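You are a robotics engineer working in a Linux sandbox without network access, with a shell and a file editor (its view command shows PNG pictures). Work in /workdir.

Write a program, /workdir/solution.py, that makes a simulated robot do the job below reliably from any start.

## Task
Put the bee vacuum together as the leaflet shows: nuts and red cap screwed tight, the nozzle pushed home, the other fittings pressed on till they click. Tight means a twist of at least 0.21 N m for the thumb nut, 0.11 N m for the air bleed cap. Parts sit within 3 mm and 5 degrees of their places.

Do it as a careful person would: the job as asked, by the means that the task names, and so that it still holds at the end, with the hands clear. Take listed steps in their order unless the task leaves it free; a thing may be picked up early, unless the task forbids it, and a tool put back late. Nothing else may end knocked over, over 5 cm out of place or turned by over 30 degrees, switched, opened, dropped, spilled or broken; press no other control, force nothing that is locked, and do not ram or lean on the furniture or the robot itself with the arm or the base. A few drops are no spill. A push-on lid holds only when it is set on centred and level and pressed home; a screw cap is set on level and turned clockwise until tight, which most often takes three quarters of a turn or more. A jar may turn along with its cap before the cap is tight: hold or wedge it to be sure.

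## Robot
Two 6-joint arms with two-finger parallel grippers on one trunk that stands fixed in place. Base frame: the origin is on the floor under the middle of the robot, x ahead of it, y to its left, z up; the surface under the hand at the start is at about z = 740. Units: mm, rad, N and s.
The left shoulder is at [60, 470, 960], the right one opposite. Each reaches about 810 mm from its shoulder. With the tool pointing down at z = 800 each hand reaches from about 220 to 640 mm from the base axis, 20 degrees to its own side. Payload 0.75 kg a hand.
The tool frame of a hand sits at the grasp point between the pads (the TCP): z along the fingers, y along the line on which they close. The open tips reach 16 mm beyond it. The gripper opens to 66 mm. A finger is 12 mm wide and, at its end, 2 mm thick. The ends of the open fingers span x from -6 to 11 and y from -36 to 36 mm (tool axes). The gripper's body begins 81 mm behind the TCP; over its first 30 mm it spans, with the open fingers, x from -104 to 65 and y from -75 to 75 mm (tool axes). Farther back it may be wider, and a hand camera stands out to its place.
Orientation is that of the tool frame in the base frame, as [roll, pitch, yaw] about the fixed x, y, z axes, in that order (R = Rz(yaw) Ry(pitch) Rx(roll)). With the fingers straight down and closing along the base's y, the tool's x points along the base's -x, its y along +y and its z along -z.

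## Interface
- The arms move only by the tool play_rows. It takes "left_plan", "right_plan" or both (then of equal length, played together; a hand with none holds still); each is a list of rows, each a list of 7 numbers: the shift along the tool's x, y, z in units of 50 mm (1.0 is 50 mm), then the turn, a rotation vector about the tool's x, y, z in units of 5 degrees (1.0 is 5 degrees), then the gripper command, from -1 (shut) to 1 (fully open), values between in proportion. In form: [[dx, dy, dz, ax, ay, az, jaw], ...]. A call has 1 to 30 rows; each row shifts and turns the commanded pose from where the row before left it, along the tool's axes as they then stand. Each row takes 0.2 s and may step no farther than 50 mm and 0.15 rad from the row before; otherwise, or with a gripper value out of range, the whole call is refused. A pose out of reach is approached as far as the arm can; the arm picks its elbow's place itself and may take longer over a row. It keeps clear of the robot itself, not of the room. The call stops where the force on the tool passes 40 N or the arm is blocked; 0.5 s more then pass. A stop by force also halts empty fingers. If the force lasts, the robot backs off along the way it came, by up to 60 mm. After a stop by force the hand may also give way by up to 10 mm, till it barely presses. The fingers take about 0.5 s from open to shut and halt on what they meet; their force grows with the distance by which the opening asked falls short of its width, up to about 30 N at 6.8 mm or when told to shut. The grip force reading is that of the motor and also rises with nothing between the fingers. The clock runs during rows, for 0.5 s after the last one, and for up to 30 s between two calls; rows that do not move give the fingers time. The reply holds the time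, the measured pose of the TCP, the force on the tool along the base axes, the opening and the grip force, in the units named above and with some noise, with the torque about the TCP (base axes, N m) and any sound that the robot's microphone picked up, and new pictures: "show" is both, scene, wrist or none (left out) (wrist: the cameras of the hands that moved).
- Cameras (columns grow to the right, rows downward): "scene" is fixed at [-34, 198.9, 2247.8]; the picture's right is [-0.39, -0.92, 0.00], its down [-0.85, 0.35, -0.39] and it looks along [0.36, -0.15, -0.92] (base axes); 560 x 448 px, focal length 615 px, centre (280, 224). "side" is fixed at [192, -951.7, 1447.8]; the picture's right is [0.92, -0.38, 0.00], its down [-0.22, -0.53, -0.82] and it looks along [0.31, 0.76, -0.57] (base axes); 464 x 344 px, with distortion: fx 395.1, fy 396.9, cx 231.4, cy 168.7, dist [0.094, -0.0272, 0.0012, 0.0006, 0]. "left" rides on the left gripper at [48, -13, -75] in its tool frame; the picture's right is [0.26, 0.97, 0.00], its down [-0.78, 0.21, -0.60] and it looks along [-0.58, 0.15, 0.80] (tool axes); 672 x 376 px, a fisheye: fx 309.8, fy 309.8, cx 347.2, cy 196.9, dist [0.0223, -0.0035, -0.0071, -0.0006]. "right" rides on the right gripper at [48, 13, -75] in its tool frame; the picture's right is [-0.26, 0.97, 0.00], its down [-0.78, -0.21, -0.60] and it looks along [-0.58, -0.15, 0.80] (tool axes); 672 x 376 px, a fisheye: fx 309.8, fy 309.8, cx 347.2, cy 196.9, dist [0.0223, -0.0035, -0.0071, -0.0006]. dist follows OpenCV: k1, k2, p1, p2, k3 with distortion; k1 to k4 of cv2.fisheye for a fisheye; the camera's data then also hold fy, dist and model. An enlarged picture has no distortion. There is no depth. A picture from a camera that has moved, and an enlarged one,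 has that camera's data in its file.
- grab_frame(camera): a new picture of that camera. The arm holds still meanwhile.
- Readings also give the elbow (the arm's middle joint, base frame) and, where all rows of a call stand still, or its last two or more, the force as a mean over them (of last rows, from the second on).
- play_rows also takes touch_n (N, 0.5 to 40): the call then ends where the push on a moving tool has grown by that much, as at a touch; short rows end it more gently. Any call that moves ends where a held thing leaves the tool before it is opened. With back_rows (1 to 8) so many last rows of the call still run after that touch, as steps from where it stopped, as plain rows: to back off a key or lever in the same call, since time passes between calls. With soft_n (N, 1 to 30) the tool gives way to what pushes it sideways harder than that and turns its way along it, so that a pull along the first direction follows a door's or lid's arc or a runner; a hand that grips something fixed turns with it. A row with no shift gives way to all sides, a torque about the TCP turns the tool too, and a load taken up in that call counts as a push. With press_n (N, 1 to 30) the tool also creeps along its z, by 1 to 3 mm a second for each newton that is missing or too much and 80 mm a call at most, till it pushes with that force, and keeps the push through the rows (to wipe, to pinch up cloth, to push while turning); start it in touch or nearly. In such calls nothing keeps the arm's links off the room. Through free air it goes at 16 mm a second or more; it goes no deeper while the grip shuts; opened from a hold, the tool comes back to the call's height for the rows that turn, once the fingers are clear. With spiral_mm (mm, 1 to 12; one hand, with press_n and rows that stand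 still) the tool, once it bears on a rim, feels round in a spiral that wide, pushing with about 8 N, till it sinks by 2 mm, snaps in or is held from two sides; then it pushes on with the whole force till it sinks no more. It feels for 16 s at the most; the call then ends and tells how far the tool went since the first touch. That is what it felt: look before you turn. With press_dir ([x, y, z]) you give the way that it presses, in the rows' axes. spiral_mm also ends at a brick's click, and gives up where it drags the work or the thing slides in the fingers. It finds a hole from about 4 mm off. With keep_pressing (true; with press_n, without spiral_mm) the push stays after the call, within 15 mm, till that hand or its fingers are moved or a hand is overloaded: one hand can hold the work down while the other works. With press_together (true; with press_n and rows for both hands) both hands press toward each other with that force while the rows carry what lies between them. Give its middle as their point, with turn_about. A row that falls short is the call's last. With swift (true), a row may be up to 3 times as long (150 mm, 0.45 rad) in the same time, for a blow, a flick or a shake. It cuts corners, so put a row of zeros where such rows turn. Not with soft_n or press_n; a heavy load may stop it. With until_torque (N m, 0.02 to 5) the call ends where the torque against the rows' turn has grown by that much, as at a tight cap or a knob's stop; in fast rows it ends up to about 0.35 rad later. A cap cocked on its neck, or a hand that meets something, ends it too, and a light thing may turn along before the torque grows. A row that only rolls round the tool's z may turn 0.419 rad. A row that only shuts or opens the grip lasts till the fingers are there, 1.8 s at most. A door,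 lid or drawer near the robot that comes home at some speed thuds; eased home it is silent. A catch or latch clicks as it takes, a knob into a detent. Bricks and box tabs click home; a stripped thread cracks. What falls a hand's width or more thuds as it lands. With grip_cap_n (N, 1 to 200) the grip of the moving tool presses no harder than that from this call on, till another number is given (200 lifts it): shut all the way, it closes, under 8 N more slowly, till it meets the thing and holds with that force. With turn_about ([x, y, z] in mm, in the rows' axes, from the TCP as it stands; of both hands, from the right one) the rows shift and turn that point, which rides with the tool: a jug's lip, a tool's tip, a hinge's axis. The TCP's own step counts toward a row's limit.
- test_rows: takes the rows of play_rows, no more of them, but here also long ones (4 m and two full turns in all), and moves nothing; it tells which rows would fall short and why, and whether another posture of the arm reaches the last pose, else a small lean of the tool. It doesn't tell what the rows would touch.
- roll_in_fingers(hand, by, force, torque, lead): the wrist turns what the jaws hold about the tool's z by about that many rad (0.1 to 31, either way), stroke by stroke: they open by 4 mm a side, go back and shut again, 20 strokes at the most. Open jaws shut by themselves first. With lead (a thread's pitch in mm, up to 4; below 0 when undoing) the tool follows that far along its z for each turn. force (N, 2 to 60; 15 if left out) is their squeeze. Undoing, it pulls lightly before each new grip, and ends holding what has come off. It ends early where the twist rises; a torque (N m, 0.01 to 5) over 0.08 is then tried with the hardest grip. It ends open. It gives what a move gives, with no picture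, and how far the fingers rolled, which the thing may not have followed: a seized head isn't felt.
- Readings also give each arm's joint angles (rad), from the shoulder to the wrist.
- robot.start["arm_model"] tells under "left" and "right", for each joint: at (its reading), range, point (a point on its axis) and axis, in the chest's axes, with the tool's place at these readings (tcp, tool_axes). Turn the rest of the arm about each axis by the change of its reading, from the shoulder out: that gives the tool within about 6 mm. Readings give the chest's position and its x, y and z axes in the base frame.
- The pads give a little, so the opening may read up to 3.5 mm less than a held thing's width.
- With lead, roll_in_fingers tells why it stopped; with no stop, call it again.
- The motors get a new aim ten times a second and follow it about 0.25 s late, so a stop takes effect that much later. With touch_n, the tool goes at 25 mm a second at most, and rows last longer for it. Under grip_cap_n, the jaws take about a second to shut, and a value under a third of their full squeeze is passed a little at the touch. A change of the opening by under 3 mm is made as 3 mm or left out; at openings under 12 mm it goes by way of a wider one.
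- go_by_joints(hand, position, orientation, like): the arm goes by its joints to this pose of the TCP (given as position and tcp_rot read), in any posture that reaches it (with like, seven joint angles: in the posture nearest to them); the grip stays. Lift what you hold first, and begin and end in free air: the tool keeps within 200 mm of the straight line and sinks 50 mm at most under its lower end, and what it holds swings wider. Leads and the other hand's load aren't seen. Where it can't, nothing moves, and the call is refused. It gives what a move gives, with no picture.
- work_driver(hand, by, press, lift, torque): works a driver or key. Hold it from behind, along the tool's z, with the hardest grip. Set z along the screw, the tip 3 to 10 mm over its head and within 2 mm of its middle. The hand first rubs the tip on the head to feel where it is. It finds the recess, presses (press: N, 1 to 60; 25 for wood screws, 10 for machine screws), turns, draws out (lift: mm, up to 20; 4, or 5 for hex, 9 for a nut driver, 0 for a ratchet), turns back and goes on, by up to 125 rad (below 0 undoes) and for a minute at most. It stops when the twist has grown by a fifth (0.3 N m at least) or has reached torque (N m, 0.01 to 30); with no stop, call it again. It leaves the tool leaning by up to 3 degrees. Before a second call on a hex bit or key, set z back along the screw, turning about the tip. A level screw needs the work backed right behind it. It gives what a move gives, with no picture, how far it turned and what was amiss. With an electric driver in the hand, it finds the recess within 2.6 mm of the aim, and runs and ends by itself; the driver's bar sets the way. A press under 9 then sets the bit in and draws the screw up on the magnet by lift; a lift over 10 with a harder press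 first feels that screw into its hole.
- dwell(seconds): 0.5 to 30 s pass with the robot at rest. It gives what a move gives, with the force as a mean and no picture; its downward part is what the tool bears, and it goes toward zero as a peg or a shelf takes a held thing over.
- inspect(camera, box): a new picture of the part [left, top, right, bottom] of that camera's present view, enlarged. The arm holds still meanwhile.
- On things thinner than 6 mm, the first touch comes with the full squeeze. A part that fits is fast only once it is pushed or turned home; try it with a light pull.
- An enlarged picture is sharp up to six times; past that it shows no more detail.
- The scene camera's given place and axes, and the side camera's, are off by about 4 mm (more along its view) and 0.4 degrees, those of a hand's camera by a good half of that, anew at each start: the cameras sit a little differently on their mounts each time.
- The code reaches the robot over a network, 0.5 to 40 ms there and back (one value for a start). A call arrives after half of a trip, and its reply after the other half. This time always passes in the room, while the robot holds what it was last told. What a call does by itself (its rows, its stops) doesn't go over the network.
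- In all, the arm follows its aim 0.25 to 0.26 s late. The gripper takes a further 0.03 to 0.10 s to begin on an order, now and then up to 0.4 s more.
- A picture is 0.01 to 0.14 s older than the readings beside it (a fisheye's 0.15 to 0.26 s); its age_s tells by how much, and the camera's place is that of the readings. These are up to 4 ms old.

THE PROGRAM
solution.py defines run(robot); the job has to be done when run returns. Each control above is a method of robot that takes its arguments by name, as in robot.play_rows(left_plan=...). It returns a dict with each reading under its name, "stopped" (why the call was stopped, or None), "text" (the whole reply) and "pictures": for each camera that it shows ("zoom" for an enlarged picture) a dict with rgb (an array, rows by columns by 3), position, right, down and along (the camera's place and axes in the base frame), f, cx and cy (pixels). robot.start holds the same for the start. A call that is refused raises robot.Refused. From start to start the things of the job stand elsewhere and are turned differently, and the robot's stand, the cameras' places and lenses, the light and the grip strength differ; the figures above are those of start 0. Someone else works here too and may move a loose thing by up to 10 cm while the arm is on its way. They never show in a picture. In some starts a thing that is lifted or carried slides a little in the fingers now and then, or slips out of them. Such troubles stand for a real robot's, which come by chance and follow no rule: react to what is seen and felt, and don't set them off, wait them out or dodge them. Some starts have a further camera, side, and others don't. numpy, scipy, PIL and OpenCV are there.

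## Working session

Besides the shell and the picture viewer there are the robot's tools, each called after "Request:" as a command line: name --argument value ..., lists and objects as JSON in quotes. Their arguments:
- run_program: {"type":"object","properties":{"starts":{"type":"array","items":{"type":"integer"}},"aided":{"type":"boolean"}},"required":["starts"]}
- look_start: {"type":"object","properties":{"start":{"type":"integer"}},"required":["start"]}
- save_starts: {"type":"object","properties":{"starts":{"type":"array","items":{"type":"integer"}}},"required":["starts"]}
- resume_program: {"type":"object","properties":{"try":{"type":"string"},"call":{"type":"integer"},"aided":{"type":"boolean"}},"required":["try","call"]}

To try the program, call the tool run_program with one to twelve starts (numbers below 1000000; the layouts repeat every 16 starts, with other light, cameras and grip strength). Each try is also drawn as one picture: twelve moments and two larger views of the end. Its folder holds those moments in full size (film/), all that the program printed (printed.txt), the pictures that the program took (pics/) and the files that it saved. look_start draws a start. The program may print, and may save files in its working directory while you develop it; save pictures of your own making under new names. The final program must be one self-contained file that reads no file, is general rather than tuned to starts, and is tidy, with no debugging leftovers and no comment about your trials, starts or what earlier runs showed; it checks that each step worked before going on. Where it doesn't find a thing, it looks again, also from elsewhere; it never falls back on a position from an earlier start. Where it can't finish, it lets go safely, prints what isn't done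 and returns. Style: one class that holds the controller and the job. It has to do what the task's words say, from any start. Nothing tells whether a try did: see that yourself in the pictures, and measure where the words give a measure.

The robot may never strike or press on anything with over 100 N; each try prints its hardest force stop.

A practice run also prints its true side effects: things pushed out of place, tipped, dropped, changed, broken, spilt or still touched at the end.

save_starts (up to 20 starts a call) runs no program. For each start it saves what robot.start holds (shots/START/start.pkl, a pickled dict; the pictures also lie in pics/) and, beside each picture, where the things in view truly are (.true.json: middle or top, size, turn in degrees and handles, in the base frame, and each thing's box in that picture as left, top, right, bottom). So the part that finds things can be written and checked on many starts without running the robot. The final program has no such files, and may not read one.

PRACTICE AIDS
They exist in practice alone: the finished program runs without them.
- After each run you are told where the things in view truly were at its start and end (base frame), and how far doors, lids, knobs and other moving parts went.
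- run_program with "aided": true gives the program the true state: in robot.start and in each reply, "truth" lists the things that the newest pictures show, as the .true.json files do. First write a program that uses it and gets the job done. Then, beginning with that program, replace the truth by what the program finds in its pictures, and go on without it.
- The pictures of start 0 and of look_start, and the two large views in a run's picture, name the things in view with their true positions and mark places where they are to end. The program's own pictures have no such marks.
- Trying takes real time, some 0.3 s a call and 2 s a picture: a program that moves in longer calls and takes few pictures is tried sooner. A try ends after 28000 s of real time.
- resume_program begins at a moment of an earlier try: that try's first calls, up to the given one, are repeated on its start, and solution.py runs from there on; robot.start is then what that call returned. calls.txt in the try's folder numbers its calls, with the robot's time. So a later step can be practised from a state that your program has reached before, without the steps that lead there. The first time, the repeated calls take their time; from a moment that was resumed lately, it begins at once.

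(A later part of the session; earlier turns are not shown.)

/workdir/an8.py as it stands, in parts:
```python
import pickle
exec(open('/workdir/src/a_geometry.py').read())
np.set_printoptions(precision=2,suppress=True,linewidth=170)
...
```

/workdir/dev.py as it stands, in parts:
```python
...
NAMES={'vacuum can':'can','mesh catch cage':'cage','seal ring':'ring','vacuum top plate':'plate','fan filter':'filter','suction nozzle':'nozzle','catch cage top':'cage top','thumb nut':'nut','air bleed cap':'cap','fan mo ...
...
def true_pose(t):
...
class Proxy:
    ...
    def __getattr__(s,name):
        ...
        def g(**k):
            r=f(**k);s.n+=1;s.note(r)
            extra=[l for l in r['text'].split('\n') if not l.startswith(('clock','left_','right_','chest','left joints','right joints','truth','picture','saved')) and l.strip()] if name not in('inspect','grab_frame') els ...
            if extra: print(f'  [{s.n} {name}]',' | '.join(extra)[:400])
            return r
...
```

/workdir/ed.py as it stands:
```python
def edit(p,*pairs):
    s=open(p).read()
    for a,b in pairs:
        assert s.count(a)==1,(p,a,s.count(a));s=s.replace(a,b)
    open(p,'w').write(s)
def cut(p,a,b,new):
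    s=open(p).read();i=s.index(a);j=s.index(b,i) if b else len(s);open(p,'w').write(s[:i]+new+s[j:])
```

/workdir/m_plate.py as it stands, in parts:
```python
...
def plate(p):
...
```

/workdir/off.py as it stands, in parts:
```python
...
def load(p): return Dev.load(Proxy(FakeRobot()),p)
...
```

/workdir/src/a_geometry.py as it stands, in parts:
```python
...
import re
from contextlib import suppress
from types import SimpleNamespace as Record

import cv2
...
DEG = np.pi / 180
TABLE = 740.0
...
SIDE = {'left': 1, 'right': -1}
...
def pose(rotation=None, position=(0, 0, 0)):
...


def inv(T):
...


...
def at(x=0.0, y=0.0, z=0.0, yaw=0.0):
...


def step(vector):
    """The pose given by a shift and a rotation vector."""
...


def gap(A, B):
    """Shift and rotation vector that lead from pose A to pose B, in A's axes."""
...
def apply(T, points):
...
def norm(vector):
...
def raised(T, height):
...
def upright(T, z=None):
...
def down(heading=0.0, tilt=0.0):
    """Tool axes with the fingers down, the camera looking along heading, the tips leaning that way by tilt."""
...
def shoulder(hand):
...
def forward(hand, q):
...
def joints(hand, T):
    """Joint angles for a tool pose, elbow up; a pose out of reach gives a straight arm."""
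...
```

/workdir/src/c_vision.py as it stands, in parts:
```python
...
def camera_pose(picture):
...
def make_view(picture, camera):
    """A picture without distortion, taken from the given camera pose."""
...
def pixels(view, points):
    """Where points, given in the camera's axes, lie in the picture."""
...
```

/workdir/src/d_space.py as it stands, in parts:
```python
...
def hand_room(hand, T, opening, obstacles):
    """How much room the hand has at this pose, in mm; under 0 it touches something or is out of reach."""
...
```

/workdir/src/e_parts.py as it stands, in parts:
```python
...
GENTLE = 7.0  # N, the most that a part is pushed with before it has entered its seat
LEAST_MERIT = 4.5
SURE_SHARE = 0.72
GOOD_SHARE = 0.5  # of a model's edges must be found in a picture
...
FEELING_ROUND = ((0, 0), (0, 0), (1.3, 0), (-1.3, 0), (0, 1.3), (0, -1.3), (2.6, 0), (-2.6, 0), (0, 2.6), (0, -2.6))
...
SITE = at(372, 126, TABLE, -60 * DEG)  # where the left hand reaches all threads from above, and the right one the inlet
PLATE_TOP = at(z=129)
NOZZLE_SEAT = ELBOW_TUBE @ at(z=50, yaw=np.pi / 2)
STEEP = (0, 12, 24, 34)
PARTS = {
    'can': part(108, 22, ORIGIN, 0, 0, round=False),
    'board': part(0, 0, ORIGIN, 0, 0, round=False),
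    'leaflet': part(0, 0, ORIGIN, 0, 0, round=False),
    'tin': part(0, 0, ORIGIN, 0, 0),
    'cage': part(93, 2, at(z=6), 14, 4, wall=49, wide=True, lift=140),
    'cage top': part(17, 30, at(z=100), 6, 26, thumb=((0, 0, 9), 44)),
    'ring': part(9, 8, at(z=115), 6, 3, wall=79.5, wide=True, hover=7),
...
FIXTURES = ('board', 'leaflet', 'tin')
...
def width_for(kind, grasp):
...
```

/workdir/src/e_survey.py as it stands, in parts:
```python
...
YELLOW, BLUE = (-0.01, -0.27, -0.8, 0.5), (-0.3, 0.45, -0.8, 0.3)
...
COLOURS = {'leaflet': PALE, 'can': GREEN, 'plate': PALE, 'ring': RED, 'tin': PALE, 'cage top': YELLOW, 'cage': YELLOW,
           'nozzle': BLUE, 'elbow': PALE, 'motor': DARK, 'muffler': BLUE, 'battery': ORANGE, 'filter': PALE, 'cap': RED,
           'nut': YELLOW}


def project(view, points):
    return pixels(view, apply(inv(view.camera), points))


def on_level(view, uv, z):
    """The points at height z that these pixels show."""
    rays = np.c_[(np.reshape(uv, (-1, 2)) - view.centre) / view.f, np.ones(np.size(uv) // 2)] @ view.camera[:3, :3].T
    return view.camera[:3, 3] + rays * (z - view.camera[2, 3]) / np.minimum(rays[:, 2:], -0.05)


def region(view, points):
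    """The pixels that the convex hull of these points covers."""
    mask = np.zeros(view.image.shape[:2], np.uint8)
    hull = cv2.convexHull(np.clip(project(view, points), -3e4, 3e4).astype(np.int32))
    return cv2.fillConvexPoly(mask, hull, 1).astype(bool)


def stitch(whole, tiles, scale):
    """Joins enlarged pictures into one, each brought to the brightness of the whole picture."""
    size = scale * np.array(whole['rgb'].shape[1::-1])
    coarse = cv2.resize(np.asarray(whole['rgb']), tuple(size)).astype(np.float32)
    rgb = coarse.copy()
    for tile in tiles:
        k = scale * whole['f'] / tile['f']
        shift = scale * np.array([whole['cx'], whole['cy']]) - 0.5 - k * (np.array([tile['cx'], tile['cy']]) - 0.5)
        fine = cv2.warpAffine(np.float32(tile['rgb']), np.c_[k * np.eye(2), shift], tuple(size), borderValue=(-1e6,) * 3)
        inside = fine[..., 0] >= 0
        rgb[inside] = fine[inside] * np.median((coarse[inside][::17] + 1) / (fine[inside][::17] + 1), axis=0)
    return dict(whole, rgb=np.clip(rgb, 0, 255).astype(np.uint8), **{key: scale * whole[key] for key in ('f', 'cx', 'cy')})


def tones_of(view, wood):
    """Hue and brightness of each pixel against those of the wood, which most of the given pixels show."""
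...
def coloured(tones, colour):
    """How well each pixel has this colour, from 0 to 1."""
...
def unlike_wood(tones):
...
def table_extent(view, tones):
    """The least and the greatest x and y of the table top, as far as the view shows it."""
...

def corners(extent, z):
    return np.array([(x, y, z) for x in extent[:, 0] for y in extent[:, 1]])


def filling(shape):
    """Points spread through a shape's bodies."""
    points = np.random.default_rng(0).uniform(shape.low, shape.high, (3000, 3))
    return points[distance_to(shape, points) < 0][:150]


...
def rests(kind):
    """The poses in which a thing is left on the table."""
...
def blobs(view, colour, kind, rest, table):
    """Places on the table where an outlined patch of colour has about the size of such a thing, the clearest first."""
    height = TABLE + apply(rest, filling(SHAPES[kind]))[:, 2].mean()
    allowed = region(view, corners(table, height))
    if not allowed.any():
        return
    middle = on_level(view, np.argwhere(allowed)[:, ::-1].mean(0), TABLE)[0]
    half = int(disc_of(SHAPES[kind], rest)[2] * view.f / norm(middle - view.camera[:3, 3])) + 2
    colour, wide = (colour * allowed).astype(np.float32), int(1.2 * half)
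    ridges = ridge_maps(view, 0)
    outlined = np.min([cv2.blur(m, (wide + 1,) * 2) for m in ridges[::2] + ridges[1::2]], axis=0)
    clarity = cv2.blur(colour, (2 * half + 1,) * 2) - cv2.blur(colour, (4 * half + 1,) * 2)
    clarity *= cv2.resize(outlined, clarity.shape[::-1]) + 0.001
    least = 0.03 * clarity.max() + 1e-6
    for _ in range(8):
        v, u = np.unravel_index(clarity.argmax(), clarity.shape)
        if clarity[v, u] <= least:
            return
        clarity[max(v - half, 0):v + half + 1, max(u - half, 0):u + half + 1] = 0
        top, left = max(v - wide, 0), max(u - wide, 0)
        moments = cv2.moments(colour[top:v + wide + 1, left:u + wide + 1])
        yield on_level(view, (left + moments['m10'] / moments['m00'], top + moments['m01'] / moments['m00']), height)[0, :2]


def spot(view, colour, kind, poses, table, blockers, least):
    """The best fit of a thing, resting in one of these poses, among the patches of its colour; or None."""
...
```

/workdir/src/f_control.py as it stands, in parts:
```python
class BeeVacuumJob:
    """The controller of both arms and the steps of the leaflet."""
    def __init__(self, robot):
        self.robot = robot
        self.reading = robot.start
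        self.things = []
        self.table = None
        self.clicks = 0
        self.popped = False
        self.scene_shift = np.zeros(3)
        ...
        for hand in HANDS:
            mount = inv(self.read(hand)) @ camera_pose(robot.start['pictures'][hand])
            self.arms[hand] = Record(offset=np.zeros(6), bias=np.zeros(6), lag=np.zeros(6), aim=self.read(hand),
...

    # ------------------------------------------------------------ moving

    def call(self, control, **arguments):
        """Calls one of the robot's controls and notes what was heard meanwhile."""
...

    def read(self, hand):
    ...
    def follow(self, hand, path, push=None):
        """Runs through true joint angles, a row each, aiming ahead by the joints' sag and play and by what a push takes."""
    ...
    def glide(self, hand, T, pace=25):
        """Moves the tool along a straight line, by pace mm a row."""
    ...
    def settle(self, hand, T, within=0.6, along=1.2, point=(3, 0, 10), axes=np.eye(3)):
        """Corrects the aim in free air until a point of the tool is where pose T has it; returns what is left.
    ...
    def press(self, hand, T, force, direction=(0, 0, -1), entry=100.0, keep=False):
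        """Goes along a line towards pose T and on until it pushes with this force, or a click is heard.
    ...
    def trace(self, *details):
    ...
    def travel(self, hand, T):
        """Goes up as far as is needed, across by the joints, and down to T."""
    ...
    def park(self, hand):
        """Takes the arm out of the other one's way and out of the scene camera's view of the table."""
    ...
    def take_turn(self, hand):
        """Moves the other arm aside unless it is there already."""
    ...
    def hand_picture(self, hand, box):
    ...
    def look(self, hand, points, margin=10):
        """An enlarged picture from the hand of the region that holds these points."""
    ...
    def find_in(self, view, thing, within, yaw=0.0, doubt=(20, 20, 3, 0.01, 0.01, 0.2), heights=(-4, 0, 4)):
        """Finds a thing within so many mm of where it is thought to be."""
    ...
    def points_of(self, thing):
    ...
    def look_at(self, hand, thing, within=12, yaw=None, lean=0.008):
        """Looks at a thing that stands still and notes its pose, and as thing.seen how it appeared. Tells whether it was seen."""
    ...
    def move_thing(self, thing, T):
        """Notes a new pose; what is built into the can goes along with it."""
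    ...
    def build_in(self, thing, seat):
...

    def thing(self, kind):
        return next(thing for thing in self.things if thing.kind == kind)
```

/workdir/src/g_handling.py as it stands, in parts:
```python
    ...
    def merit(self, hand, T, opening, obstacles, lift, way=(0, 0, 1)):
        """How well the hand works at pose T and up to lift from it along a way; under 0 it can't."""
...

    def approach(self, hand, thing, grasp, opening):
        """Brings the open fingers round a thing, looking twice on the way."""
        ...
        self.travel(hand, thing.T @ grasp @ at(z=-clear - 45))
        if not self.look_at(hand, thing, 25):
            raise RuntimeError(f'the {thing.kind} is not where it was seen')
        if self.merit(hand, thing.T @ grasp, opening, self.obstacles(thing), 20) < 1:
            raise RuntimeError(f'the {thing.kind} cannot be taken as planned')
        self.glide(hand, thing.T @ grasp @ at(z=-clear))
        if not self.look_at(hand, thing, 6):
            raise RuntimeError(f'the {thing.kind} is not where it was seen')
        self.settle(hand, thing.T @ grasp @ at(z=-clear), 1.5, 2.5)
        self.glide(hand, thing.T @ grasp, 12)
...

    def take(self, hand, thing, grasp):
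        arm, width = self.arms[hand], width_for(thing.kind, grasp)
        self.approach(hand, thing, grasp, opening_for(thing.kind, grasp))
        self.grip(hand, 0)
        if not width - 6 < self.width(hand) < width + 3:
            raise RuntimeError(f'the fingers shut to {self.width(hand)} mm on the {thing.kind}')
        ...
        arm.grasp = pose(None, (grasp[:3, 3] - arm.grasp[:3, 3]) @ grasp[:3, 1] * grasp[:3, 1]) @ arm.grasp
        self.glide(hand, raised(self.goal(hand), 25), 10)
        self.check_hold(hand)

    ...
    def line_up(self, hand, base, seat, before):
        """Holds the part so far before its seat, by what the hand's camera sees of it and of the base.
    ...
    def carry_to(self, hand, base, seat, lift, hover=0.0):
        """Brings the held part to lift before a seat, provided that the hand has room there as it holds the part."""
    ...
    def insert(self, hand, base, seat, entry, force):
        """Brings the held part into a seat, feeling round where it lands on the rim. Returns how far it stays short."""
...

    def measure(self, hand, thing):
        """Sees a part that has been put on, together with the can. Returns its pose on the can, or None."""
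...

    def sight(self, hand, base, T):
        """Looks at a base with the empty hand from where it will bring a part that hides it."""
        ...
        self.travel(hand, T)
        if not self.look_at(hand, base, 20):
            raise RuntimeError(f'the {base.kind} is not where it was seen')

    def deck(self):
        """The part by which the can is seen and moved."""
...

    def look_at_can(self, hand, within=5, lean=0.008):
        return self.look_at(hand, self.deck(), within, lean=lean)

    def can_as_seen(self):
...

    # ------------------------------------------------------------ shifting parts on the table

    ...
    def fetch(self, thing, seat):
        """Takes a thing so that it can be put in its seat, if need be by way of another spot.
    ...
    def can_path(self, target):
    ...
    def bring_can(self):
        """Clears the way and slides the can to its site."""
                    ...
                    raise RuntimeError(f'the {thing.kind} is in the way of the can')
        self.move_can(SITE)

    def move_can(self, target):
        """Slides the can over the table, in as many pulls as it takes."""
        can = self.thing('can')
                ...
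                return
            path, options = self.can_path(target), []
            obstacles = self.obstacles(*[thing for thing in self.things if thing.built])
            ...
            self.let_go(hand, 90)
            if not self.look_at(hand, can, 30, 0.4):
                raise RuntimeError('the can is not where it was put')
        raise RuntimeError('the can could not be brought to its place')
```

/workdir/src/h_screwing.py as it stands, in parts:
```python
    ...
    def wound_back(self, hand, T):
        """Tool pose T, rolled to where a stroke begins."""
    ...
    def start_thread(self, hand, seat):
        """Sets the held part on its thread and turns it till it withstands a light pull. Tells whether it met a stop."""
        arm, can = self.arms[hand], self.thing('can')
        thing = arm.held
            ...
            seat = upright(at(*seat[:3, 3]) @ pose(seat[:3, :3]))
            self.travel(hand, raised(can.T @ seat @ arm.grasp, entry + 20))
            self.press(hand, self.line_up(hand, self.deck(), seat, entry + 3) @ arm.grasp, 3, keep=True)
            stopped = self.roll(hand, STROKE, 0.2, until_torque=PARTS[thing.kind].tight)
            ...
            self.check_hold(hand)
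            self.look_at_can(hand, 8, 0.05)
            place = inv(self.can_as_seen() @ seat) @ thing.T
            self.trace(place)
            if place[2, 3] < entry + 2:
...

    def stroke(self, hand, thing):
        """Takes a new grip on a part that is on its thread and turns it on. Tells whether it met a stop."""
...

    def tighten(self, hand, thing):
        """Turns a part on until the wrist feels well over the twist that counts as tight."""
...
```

```bash
cd /workdir && python3 - <<'E'
exec(open('ed.py').read())
cut('src/e_survey.py','def project','def stitch','''def project(view, points):
    return pixels(view, apply(inv(view.camera), points))


def on_level(view, uv, z):
    """The points at height z that these pixels show."""
    rays = np.c_[(np.reshape(uv, (-1, 2)) - view.centre) / view.f, np.ones(np.size(uv) // 2)] @ view.camera[:3, :3].T
    return view.camera[:3, 3] + rays * (z - view.camera[2, 3]) / np.minimum(rays[:, 2:], -0.05)


def pixels_over(view, extent, z):
    """The pixels that show a level rectangle, given by its least and its greatest x and y."""
    height, width = view.image.shape[:2]
    v, u = np.mgrid[2:height:4, 2:width:4]
    xy = on_level(view, np.c_[u.ravel(), v.ravel()], z)[:, :2]
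    inside = np.all((xy > extent[0]) & (xy < extent[1]), axis=1).reshape(u.shape)
    return cv2.resize(inside.astype(np.uint8), (width, height), interpolation=cv2.INTER_NEAREST).astype(bool)


def pixels_beside(view, things):
    """The pixels that none of these things covers."""
    mask = np.zeros(view.image.shape[:2], np.uint8)
    for thing in things:
        points = apply(thing.T, SHAPES[thing.kind].points)
        if thing.kind == 'leaflet':
            points = np.r_[points, points * (1, 1, 0) + (0, 0, TABLE)]
        if apply(inv(view.camera), points)[:, 2].min() > 30 and thing.kind != 'board':
            cv2.fillConvexPoly(mask, cv2.convexHull(project(view, points).astype(np.int32)), 1)
    return cv2.dilate(mask, np.ones((7, 7))) == 0


''')
cut('src/e_survey.py','def corners','def filling','')
edit('src/e_survey.py',("allowed = region(view, corners(table, height))","allowed = pixels_over(view, table, height)"))
edit('src/f_control.py',("        self.things = []\n","""        self.parts = [Record(kind=kind, T=None, seat=ORIGIN, built=kind == 'can', fast=False, lost=True, sought=False)
                      for kind in (*COLOURS, 'nut', 'nut', 'board')]
"""),
("""    def thing(self, kind):
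        return next(thing for thing in self.things if thing.kind == kind)
""",""),
("    # ------------------------------------------------------------ moving\n","""    @property
    def things(self):
        \"\"\"The parts and fixtures that have been found.\"\"\"
        return [thing for thing in self.parts if thing.T is not None]

    def thing(self, kind):
        return next(thing for thing in self.parts if thing.kind == kind)

    # ------------------------------------------------------------ moving
"""))
s=open('src/f_control.py').read().rstrip('\n')+'\n';open('src/f_control.py','w').write(s)
g='src/g_handling.py'
edit(g,("""        if not self.look_at(hand, thing, 25):
            raise RuntimeError(f'the {thing.kind} is not where it was seen')
""","""        self.expect(hand, thing, 25)
"""),("""        if not self.look_at(hand, thing, 6):
            raise RuntimeError(f'the {thing.kind} is not where it was seen')
""","""        self.expect(hand, thing, 6)
"""),("""        if not self.look_at(hand, base, 20):
            raise RuntimeError(f'the {base.kind} is not where it was seen')
""","""        self.expect(hand, base, 20)
"""),("""            if not self.look_at(hand, can, 30, 0.4):
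                raise RuntimeError('the can is not where it was put')
""","""            self.expect(hand, can, 30, 0.4)
"""),
("    def approach(",'''    def expect(self, hand, thing, within, yaw=None):
        thing.lost = not self.look_at(hand, thing, within, yaw)
        if thing.lost:
            raise RuntimeError(f'the {thing.kind} is not where it was seen')

    def approach('''),
("    def take(self, hand, thing, grasp):\n","    def lay_hold(self, hand, thing, grasp):\n"),
("        self.glide(hand, raised(self.goal(hand), 25), 10)\n","""
    def take(self, hand, thing, grasp):
        self.lay_hold(hand, thing, grasp)
        self.glide(hand, raised(self.goal(hand), 25), 10)
"""),
("    def move_can(self, target):\n","    def move_can(self):\n"),("self.move_can(SITE)","self.move_can()"),("self.can_path(target), []","self.can_path(SITE), []"))
cut(g,"    def measure(","    def sight(",'''    def measure(self, hand, thing, base):
        """Sees a part that has been put on, together with its base. Returns its pose on the can, or None."""
        self.look_at(hand, base, 5)
        found = self.find_in(self.look(hand, self.points_of(thing), 8), thing, 5, 0 if PARTS[thing.kind].round else 0.1,
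                             (5, 5, 5, 0.1, 0.1, 0.1))
        if found.share < GOOD_SHARE:
            return None
        thing.T = found.T
        return base.seat @ inv(base.seen) @ found.T

''')
cut(g,"    def look_at_can(","    # ------------------------------------------------------------ shifting","")
h='src/h_screwing.py'
edit(h,("""            self.look_at_can(hand, 8, 0.05)
            place = inv(self.can_as_seen() @ seat) @ thing.T
""","""            self.look_at(hand, plate, 8, lean=0.05)
            place = inv(plate.seen @ inv(plate.seat) @ seat) @ thing.T
"""),("arm, can = self.arms[hand], self.thing('can')","arm, can, plate = self.arms[hand], self.thing('can'), self.thing('plate')"),
("self.line_up(hand, self.deck(), seat, entry + 3)","self.line_up(hand, plate, seat, entry + 3)"),
("""            self.travel(hand, raised(can.T @ seat @ arm.grasp, entry + 20))
""","""            self.carry_to(hand, plate, seat, entry + 20)
            if norm(inv(arm.grasp)[:2, 3]) > 2.5 or arm.grasp[2, 2] > -np.cos(4 * DEG):
                raise RuntimeError(f'the {thing.kind} sits askew in the fingers')
"""),
("""        if not self.look_at(hand, thing, 6):
            raise RuntimeError(f'the {thing.kind} is not on its thread')
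""","""        if not self.look_at(hand, thing, 6):
            raise RuntimeError(f'the {thing.kind} is not seen on its thread')
"""),
("    def stroke(",'''    def reach_over(self, thing):
        """Brings open fingers round a part that is on its thread. Returns the hand."""
        spec, obstacles = PARTS[thing.kind], self.obstacles(thing)

        def around_it(hand, height):
            return self.wound_back(hand, pose(down(), apply(thing.T, (0, 0, spec.pinch + height))) @ at(z=-10))

        hand = max(HANDS, key=lambda hand: hand_room(hand, around_it(hand, 26), spec.width + 18, obstacles))
        self.take_turn(hand)
        self.arms[hand].opening = spec.width + 18
        self.travel(hand, around_it(hand, 26))
        self.expect(hand, self.thing('plate'), 10)
        self.look_at(hand, thing, 8)
        self.glide(hand, around_it(hand, 3), 10)
        return hand

    def stroke('''))
E
cat > src/i_job.py <<'E'

    # ------------------------------------------------------------ surveying the table

    def scene_view(self):
        """The scene camera's picture, put together from enlarged parts, with both arms out of the way."""
        for hand in HANDS:
            self.park(hand)
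        whole = self.call('grab_frame', camera='scene')['pictures']['scene']
        size = np.array(whole['rgb'].shape[1::-1])
        tile = size // 3 + 2
        corners = [(size - tile) * (column, row) // 2 for row in range(3) for column in range(3)]
        tiles = [self.call('inspect', camera='scene', box=np.r_[corner, corner + tile].tolist()) for corner in corners]
        picture = stitch(whole, [reply['pictures']['zoom'] for reply in tiles], 3)
        return make_view(picture, pose(None, self.scene_shift) @ camera_pose(picture))

    def hand_views(self):
        """Pictures of the table from high above it, taken by one hand after the other."""
        for hand in HANDS:
            for x, y, heading in ((300, 640, 0), (300, 400, 0), (300, 150, 0), (400, 150, -1.3), (400, 330, 1.3)):
                self.arms[hand].opening = 66
                self.travel(hand, pose(down(heading * SIDE[hand], -0.1), (x, y * SIDE[hand], 1030)))
                yield self.hand_picture(hand, [150, 0, 545, 375])
            self.park(hand)

    def find_things(self, view):
        """Looks all over the table for the things that are sought: the large ones first, then among what they leave."""
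        tones = tones_of(view, pixels_over(view, MID_TABLE if self.table is None else self.table, TABLE))
        if self.table is None:
            self.table = table_extent(view, tones)
        for by_colour in (True, False):
            for thing in [thing for thing in self.parts if thing.sought and (by_colour or thing.kind not in FIXTURES)]:
                others = [other for other in self.things if not other.sought and not other.lost]
                colour = coloured(tones, COLOURS[thing.kind]) if by_colour else unlike_wood(tones)
                colour = colour * pixels_beside(view, [other for other in others if not (other.built and thing.built)])
                found = spot(view, colour, thing.kind, [thing.seat] if thing.built else rests(thing.kind), self.table,
                             [(SHAPES[other.kind], other.T) for other in others], 0.55 if by_colour else 0.7)
                if found:
                    self.move_thing(thing, found.T)
                    thing.sought = thing.lost = False

    def survey(self):
        """Finds the loose parts and the can anew; where one is lost, the hands look for it too."""
        for thing in self.parts:
            if thing.kind in FIXTURES:
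                thing.sought = thing.T is None and thing.kind in COLOURS
            else:
                thing.sought = not thing.built or thing is self.deck()
        self.find_things(self.scene_view())
        for thing in self.parts:
            thing.sought &= thing.lost and thing.kind not in FIXTURES
        views = self.hand_views()
        while missing := [thing.kind for thing in self.parts if thing.sought]:
            view = next(views, None)
            if view is None:
                raise RuntimeError(f"the {' and the '.join(missing)} cannot be found")
            self.find_things(view)
        board = self.thing('board')
        if board.T is None:
            board.T = upright(self.thing('nozzle').T @ inv(CRADLE), TABLE)

    # ------------------------------------------------------------ the steps of the leaflet

    def put_on(self, kind):
        """Sets a part in its seat and, if it is one that clicks, presses it home."""
        thing, spec = self.thing(kind), PARTS[kind]
        if not thing.built:
            hand, seat = self.fetch(thing, self.thing('cage').seat @ at(z=94) if kind == 'cage top' else spec.seat)
            base, clicks = self.deck(), self.clicks
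            self.carry_to(hand, base, seat, spec.lift, spec.hover)
            if spec.lift > spec.entry + 30:
                place = self.line_up(hand, base, seat, spec.lift - 22)
                self.glide(hand, place @ at(z=spec.entry + 8) @ self.arms[hand].grasp, 12)
            self.insert(hand, base, seat, spec.entry, spec.force)
            thing.fast = self.clicks > clicks
            self.let_go(hand, 60)
            found = self.measure(hand, thing, base)
            off = None if found is None else gap(seat, found)
            if not thing.fast and (off is None or norm(off[:2]) > 3 or abs(off[2]) > (6 if spec.thumb else 2.5)
                                   or norm(off[3:5]) > (8 if spec.thumb else 4) * DEG):
                raise RuntimeError(f'the {kind} does not sit in its seat')
            if found is not None and kind in ('cage', 'elbow'):  # these have play
                seat = seat @ (at(*off[:2]) if kind == 'cage' else at(yaw=off[5]))
            self.build_in(thing, seat)
        if spec.thumb and not thing.fast:
            self.thumb(thing)

    def thumb(self, thing):
        """Presses a part home with the fingertips."""
        spec, obstacles, tips = PARTS[thing.kind], self.obstacles(thing), at(3.5, 0, 16)
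        point, opening = spec.thumb
        headings = (90, 270) if thing.kind == 'elbow' else range(0, 360, 30)
        options = [(hand, pose(down(heading * DEG, tilt * DEG), point) @ inv(tips), tilt)
                   for hand in HANDS for heading in headings for tilt in STEEP]
        hand, grasp, _ = max(options, key=lambda o: self.merit(o[0], thing.T @ o[1], opening, obstacles, 30) - 0.2 * o[2])
        self.take_turn(hand)
        self.arms[hand].opening = 66
        self.travel(hand, raised(thing.T @ grasp, 45))
        self.expect(hand, self.deck(), 10)
        self.look_at(hand, thing, 6)
        self.grip(hand, opening)
        for force in (spec.force, spec.force + 5):
            self.glide(hand, raised(thing.T @ grasp, 10), 10)
            self.settle(hand, raised(thing.T @ grasp, 10), 1.0, 2.0)
            clicks = self.clicks
            self.press(hand, thing.T @ grasp, force)
            if self.clicks > clicks:
                break
        self.glide(hand, raised(thing.T @ grasp, 45), 14)
        self.grip(hand, 66)
        found = self.measure(hand, thing, self.deck())
        if self.clicks == clicks and (found is None or norm(found[:3, 3] - thing.seat[:3, 3]) > 2):
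            raise RuntimeError(f'the {thing.kind} does not click home')
        thing.fast = True

    def start_nut(self, lug):
        """Runs a nut down its stud, but not yet tight, which would tip the plate."""
        seat = lug @ PLATE_TOP
        nuts = [thing for thing in self.things if thing.kind == 'nut']
        nut = next((nut for nut in nuts if nut.built and norm(nut.seat[:3, 3] - seat[:3, 3]) < 10), None)
        if nut:
            hand = self.reach_over(nut)
        else:
            nut = min((nut for nut in nuts if not nut.built), key=lambda nut: norm(nut.T[:3, 3] - shoulder('left')))
            hand, seat = self.fetch(nut, seat)
            self.start_thread(hand, seat)
            for _ in range(4):
                self.stroke(hand, nut)
                self.grip(hand, PARTS['nut'].width + 16)
        self.leave_thread(hand)

    def screw_tight(self, thing):
        hand = self.reach_over(thing)
        self.tighten(hand, thing)
        self.leave_thread(hand)
        found = self.measure(hand, thing, self.thing('plate'))
        if found is not None and norm(found[:3, 3] - thing.seat[:3, 3]) > 3:
            raise RuntimeError(f'the {thing.kind} is tight before it is down')

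    def leave_thread(self, hand):
        self.glide(hand, raised(self.tool(hand), 45))
        self.look_at(hand, self.thing('plate'), 12)

    def start_cap(self):
        cap = self.thing('cap')
        if not cap.built:
            hand, seat = self.fetch(cap, PARTS['cap'].seat)
            self.start_thread(hand, seat)
            self.leave_thread(hand)

    def slide(self, hand, place):
        """Slides the held nozzle along the tube, so gently that the elbow stays on. Returns how far it is short of home."""
        arm, way = self.arms[hand], -place[:3, 2]
        aside, push = np.zeros(3), 0.0
        depth = aim = (arm.held.T[:3, 3] - place[:3, 3]) @ way
        for _ in range(90):
            aim = max(aim, min(aim + 1, depth + 1.5))
            self.follow(hand, [joints(hand, pose(None, aside + aim * way) @ place @ arm.grasp)] * 2, push * way)
            miss = place[:3, 3] - arm.held.T[:3, 3]
            before, depth = depth, -miss @ way
            across = miss + depth * way
            self.trace(hand, place @ arm.grasp, depth, push, -self.force(hand) @ way)
            stalled = depth - before < 0.4 and aim - depth > 1.2
            if self.popped or depth > 1.5 or (stalled and push > (1.5 if depth > -2 else 4)):
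                break
            if not push:
                aside += 0.4 * across * (abs(across) > 0.4)
            push += 0.6 * stalled
        self.follow(hand, [joints(hand, pose(None, aside + depth * way) @ place @ arm.grasp)] * 3)
        return -depth

    def push_nozzle_on(self):
        nozzle, elbow, spec = self.thing('nozzle'), self.thing('elbow'), PARTS['nozzle']
        seat = elbow.seat @ NOZZLE_SEAT
        if not elbow.fast:
            self.thumb(elbow)
        self.popped = False
        if not nozzle.built:
            hand, _ = self.fetch(nozzle, seat)
            self.carry_to(hand, elbow, seat, spec.lift)
            for aside in FEELING_ROUND:
                place = self.line_up(hand, elbow, seat @ at(*aside), spec.entry + 3)
                if self.slide(hand, place) < spec.entry - 8:
                    break
                self.glide(hand, place @ at(z=spec.entry + 10) @ self.arms[hand].grasp, 4)
                if self.popped:
                    elbow.fast = False
                    raise RuntimeError('the elbow has come loose')
            else:
                raise RuntimeError('the nozzle does not go on the tube')
        elif not nozzle.fast:
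            plan = self.plan(nozzle, nozzle.T, spec.tilts)
            if not plan:
                raise RuntimeError('no hand reaches the nozzle')
            hand = plan.hand
            self.lay_hold(hand, nozzle, plan.grasp)
            self.look_at(hand, elbow, 5)
            self.slide(hand, elbow.seen @ NOZZLE_SEAT)
        else:
            return
        self.build_in(nozzle, inv(self.thing('can').T) @ nozzle.T)
        self.let_go(hand, 60)
        elbow.fast = not self.popped
        found = self.measure(hand, nozzle, elbow)
        if found is not None:
            nozzle.seat = found
        nozzle.fast = elbow.fast and gap(seat, nozzle.seat)[2] < 2
        if not nozzle.fast:
            raise RuntimeError('the nozzle is not home' if elbow.fast else 'the elbow has come loose')

    def steps(self):
        nuts = [thing for thing in self.parts if thing.kind == 'nut']
        return [('finding the parts', self.survey), ('calibrating the arms', self.calibrate),
                *[(kind, partial(self.put_on, kind)) for kind in ('cage', 'cage top', 'ring')],
                ('placing the can', self.bring_can), ('plate', partial(self.put_on, 'plate')),
                *[(f'nut {k + 1}', partial(self.start_nut, lug)) for k, lug in enumerate(LUGS)],
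                *[(f'tightening nut {k + 1}', partial(self.screw_tight, nut)) for k, nut in enumerate(nuts)],
                *[(f'checking nut {k + 1}', partial(self.screw_tight, nut)) for k, nut in enumerate(nuts)],
                ('cap', self.start_cap), ('tightening the cap', partial(self.screw_tight, self.thing('cap'))),
                *[(kind, partial(self.put_on, kind)) for kind in ('filter', 'motor', 'battery', 'muffler', 'elbow')],
                ('nozzle', self.push_nozzle_on)]

    # ------------------------------------------------------------ when something goes wrong

    def free_hand(self, hand):
        """Puts back what the hand holds, or opens it, and draws it away."""
        arm = self.arms[hand]
        thing = arm.held
        if thing and not thing.built and self.width(hand) > width_for(thing.kind, arm.grasp) - 6:
            on_can = thing.T[2, 3] > TABLE + 60 and norm(thing.T[:2, 3] - self.thing('can').T[:2, 3]) < 130
            self.glide(hand, pose(None, 40 * (thing.T[:3, 2] if on_can else np.array([0, 0, 1]))) @ self.tool(hand), 10)
            self.set_down(hand, arm.source)
        elif thing or self.tool(hand)[2, 3] < 1000:
            if thing:
                thing.lost = not thing.built
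            self.let_go(hand, 60)

    def clear_hands(self):
        for hand in HANDS:
            for _ in range(3):
                with suppress(RuntimeError, self.robot.Refused):
                    self.free_hand(hand)
                    break

    def attempt(self, step):
        """Does a step; after trouble it frees the hands, looks at the table anew and tries again."""
        for failures in range(TRIES):
            try:
                if failures:
                    self.clear_hands()
                    self.survey()
                return step()
            except (RuntimeError, self.robot.Refused) as trouble:
                if failures == TRIES - 1:
                    raise
                print(f'Trying again, since {trouble}.')

    def assemble(self):
        left = self.steps()
        try:
            while left:
                self.attempt(left[0][1])
                left.pop(0)
        except (RuntimeError, self.robot.Refused) as trouble:
            print(f"Giving up, since {trouble}. Not done: {', '.join(name for name, _ in left)}.")
            self.clear_hands()
        else:
            print('The bee vacuum is put together.')
        for hand in HANDS:
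            with suppress(RuntimeError, self.robot.Refused):
                self.park(hand)


def run(robot):
    BeeVacuumJob(robot).assemble()
E
python3 - <<'E'
exec(open('/workdir/ed.py').read())
edit('/workdir/src/a_geometry.py',("from contextlib import suppress\n","from contextlib import suppress\nfrom functools import partial\n"))
edit('/workdir/src/e_survey.py',("           'nut': YELLOW}\n","           'nut': YELLOW}\nMID_TABLE = np.array([(320, -300), (620, 300)])\n"))
edit('/workdir/src/e_parts.py',("LEAST_MERIT = 4.5\n","TRIES = 5  # of each step\nLEAST_MERIT = 4.5\n"))
E
cat > plantest.py <<'E'
"""offline: survey from saved tiles (or truth), then the planner with ideal moves"""
exec(open('/workdir/off.py').read())
FILES=sorted(glob.glob('/workdir/runs/*/surv.pkl'))
class Sim(BeeVacuumJob):
    def __init__(s,n):
        s.log=[];s.parts=[Record(kind=k,T=None,seat=ORIGIN,built=k=='can',fast=False,lost=True,sought=False) for k in(*COLOURS,'nut','nut','board')]
        s.table=None;s.arms={h:Record(held=None,grasp=None) for h in HANDS};s.scene_shift=np.zeros(3)
        f=[f for f in FILES if int(f.split('start')[1].split('/')[0])%16==n];cache=f'/tmp/sv{n}.pkl'
        if f and not os.path.exists(cache):
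            w,tiles,truth=pickle.load(open(f[0],'rb'));p=stitch(w,tiles,3);s.scene_view=lambda:make_view(p,camera_pose(p));s.survey();pickle.dump((s.parts,s.table),open(cache,'wb'))
        if f: s.parts,s.table=pickle.load(open(cache,'rb'));return
        t=json.load(open(glob.glob(f'/workdir/shots/{n}/pics/*scene.true.json')[0]));t=t if isinstance(t,list) else t.get('things',t)
        for x in t:
            if x['name'] in NAMES:
                th=next(th for th in s.parts if th.kind==NAMES[x['name']] and th.T is None);th.T=true_pose(x);th.lost=False
        nz=s.thing('nozzle').T;s.thing('board').T=upright(nz@inv(CRADLE),TABLE);c=apply(nz,(0,0,45));s.table=np.array([(c[0]-200,c[1]-200),(c[0]+500,c[1]+1040)])
        s.log.append('missing:%s'%[th.kind for th in s.parts if th.T is None])
    def sight(s,*a): pass
    def take(s,h,th,g): s.last=(h[0].upper(),round(np.arccos(-(th.T@g)[2,2])/DEG));s.arms[h].held=th;s.arms[h].grasp=g
    def set_down(s,h,end):
        th=s.arms[h].held;s.arms[h].held=None;s.log.append('[%s%d %s>%d,%d]'%(*s.last,th.kind,*end[:2,3]));th.T=end@(LEAN_ON_PEG if th.kind=='elbow' else ORIGIN)
    def approach(s,h,can,g,o): s.last=(h,g)
    def grip(s,*a): pass
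    def goal(s,h): return s.thing('can').T@s.last[1]
    def haul(s,h,path): s.q=path[-1];s.log.append('pull'+h[0])
    def tool(s,h): return forward(h,s.q)
    def let_go(s,*a): pass
    def expect(s,*a): pass
    def go(s):
        nuts=[t for t in s.parts if t.kind=='nut']
        for k in('cage','cage top','ring','can','plate',0,1,2,'cap','filter','motor','battery','muffler','elbow','nozzle'):
            if k=='can': s.bring_can();continue
            th=s.thing(k) if isinstance(k,str) else min((n for n in nuts if not n.built),key=lambda n:norm(n.T[:3,3]-shoulder('left')))
            if th.T is None: continue
            h,seat=s.fetch(th,PARTS[k].seat if isinstance(k,str) else LUGS[k]@PLATE_TOP);s.arms[h].held=None;s.build_in(th,seat);s.log.append('%s%s%d'%(th.kind[:2]+th.kind[-1],*s.last))
for n in [int(a) for a in sys.argv[1:]] or range(16):
    s=Sim(n);t0=time.time()
    try: s.go()
    except RuntimeError as e: s.log.append('FAIL '+str(e))
    print(n,'%.0fs'%(time.time()-t0),*s.log,flush=True)
E
(python3 plantest.py 0 1 2 3 4 5 6 7 > /tmp/p1 2>&1 &); python3 plantest.py 8 9 10 11 12 13 14 15 > /tmp/p2 2>&1; sleep 20; cat /tmp/p1 /tmp/p2
```

```text
0 12s [L34 cage>581,491] caeL24 capL24 rigL0 pulll pleR34 nutL0 nutL0 nutL0 capL0 firL0 [R0 motor>298,-91] morL12 FAIL no hand can bring the battery to its place
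1 5s [R44 cage>392,-705] caeR0 FAIL the ring is in the way of the can
2 7s caeL24 capL12 rigL0 pulll pleR34 nutL0 nutL0 [L12 nut>554,339] nutL0 capL0 firL0 FAIL no hand can bring the motor to its place
3 32s [R44 cage>524,-381] caeR0 [L0 ring>657,312] [L0 cap>508,382] [L0 nut>388,382] [L0 nut>508,282] [L0 nut>448,282] pullr capL12 rigL0 pleR34 nutL0 nutL0 nutL0 capL0 firL0 [R0 motor>281,-84] morL12 bayR34 [R24 muffler>276,-28] murL0 [R8 elbow>562,-631] elwR47 noeR20
4 21s missing:['leaflet', 'tin'] [L44 cage>575,-28] caeR24 capL24 rigL24 [L0 nut>358,414] pullr pleR34 nutL0 nutL0 [L12 nut>498,434] nutL0 capL0 firL0 [R12 motor>292,-91] morL12 bayR34 [R0 muffler>287,-36] murL0 [R7 elbow>560,-535] elwR47 noeR20
5 16s caeL0 capL0 rigL0 [L0 nut>182,0] pulll pleR34 nutL0 nutL0 [L12 nut>562,419] nutL0 capL0 firL0 morL24 bayR34 [R0 muffler>190,28] murL0 [R7 elbow>510,-288] elwR47 noeR20
6 26s caeL24 capL24 rigL0 [R0 nut>210,-28] pulll pleR34 nutL0 nutL0 nutL0 capL0 firL0 [R0 motor>224,-35] morL0 [R0 battery>224,-34] bayL0 [R0 muffler>219,-39] murL0 [R38 elbow>472,-440] elwR47 FAIL no hand can bring the nozzle to its place
8 5s [R56 cage>315,-679] caeR0 FAIL the ring is in the way of the can
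9 11s caeL0 capL12 rigL0 pulll [L34 plate>522,451] pleL0 nutL0 nutL0 nutL0 capL0 firL0 morL24 bayL12 [R0 muffler>254,-76] murL0 FAIL no hand can bring the elbow to its place
10 21s caeL24 capL24 rigL0 [L12 nut>241,-20] pulll pleR34 nutL0 nutL0 nutL0 capL0 firL12 [R0 motor>254,-27] morL0 [R24 battery>255,-26] bayL0 [R0 muffler>250,-71] murL0 [R7 elbow>509,-474] elwR47 FAIL no hand can bring the nozzle to its place
11 9s [L56 cage>375,587] caeL0 capL12 rigL0 pulll pleR34 nutL0 [L24 nut>579,490] nutL0 FAIL no hand can bring the nut to its place
12 19s missing:['leaflet', 'tin'] [L34 cage>565,481] caeL24 capL24 rigL0 pulll pleR34 nutL0 nutL0 nutL0 capL0 firL0 [R24 motor>242,-21] morL0 [R0 battery>242,-21] bayL0 [R0 muffler>237,-26] murL0 [R31 elbow>510,-485] elwR47 FAIL no hand can bring the nozzle to its place
13 19s [L34 cage>269,-210] caeR0 capL24 rigL0 [L0 nut>513,473] pulll pleR34 nutL0 nutL0 nutL0 capL0 firL0 [R12 motor>246,-13] morL0 bayR34 [R0 muffler>242,-77] murL0 [R37 elbow>504,-496] elwR47 FAIL no hand can bring the nozzle to its place
14 15s missing:['leaflet', 'tin'] [L0 ring>398,404] [L24 nut>528,214] pullr caeL24 [L34 cage top>605,431] capL0 rigL0 pleR34 nutL0 nutL0 nutL0 capL0 firL0 [R44 motor>342,-111] morL24 bayR34 [R12 muffler>337,-96] murL12 [R7 elbow>610,-535] elwR47 noeR20
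15 24s missing:['leaflet', 'tin'] [L44 cage>315,-208] caeR0 [L0 ring>628,404] [L0 filter>444,420] [L12 nut>278,-65] [L0 nut>338,354] pullr capL12 rigL0 pleR34 nutL0 nutL0 nutL0 capL0 firL0 morL24 bayR34 [R24 muffler>287,-76] murL12 [R37 elbow>560,-535] elwR47 noeR20
```

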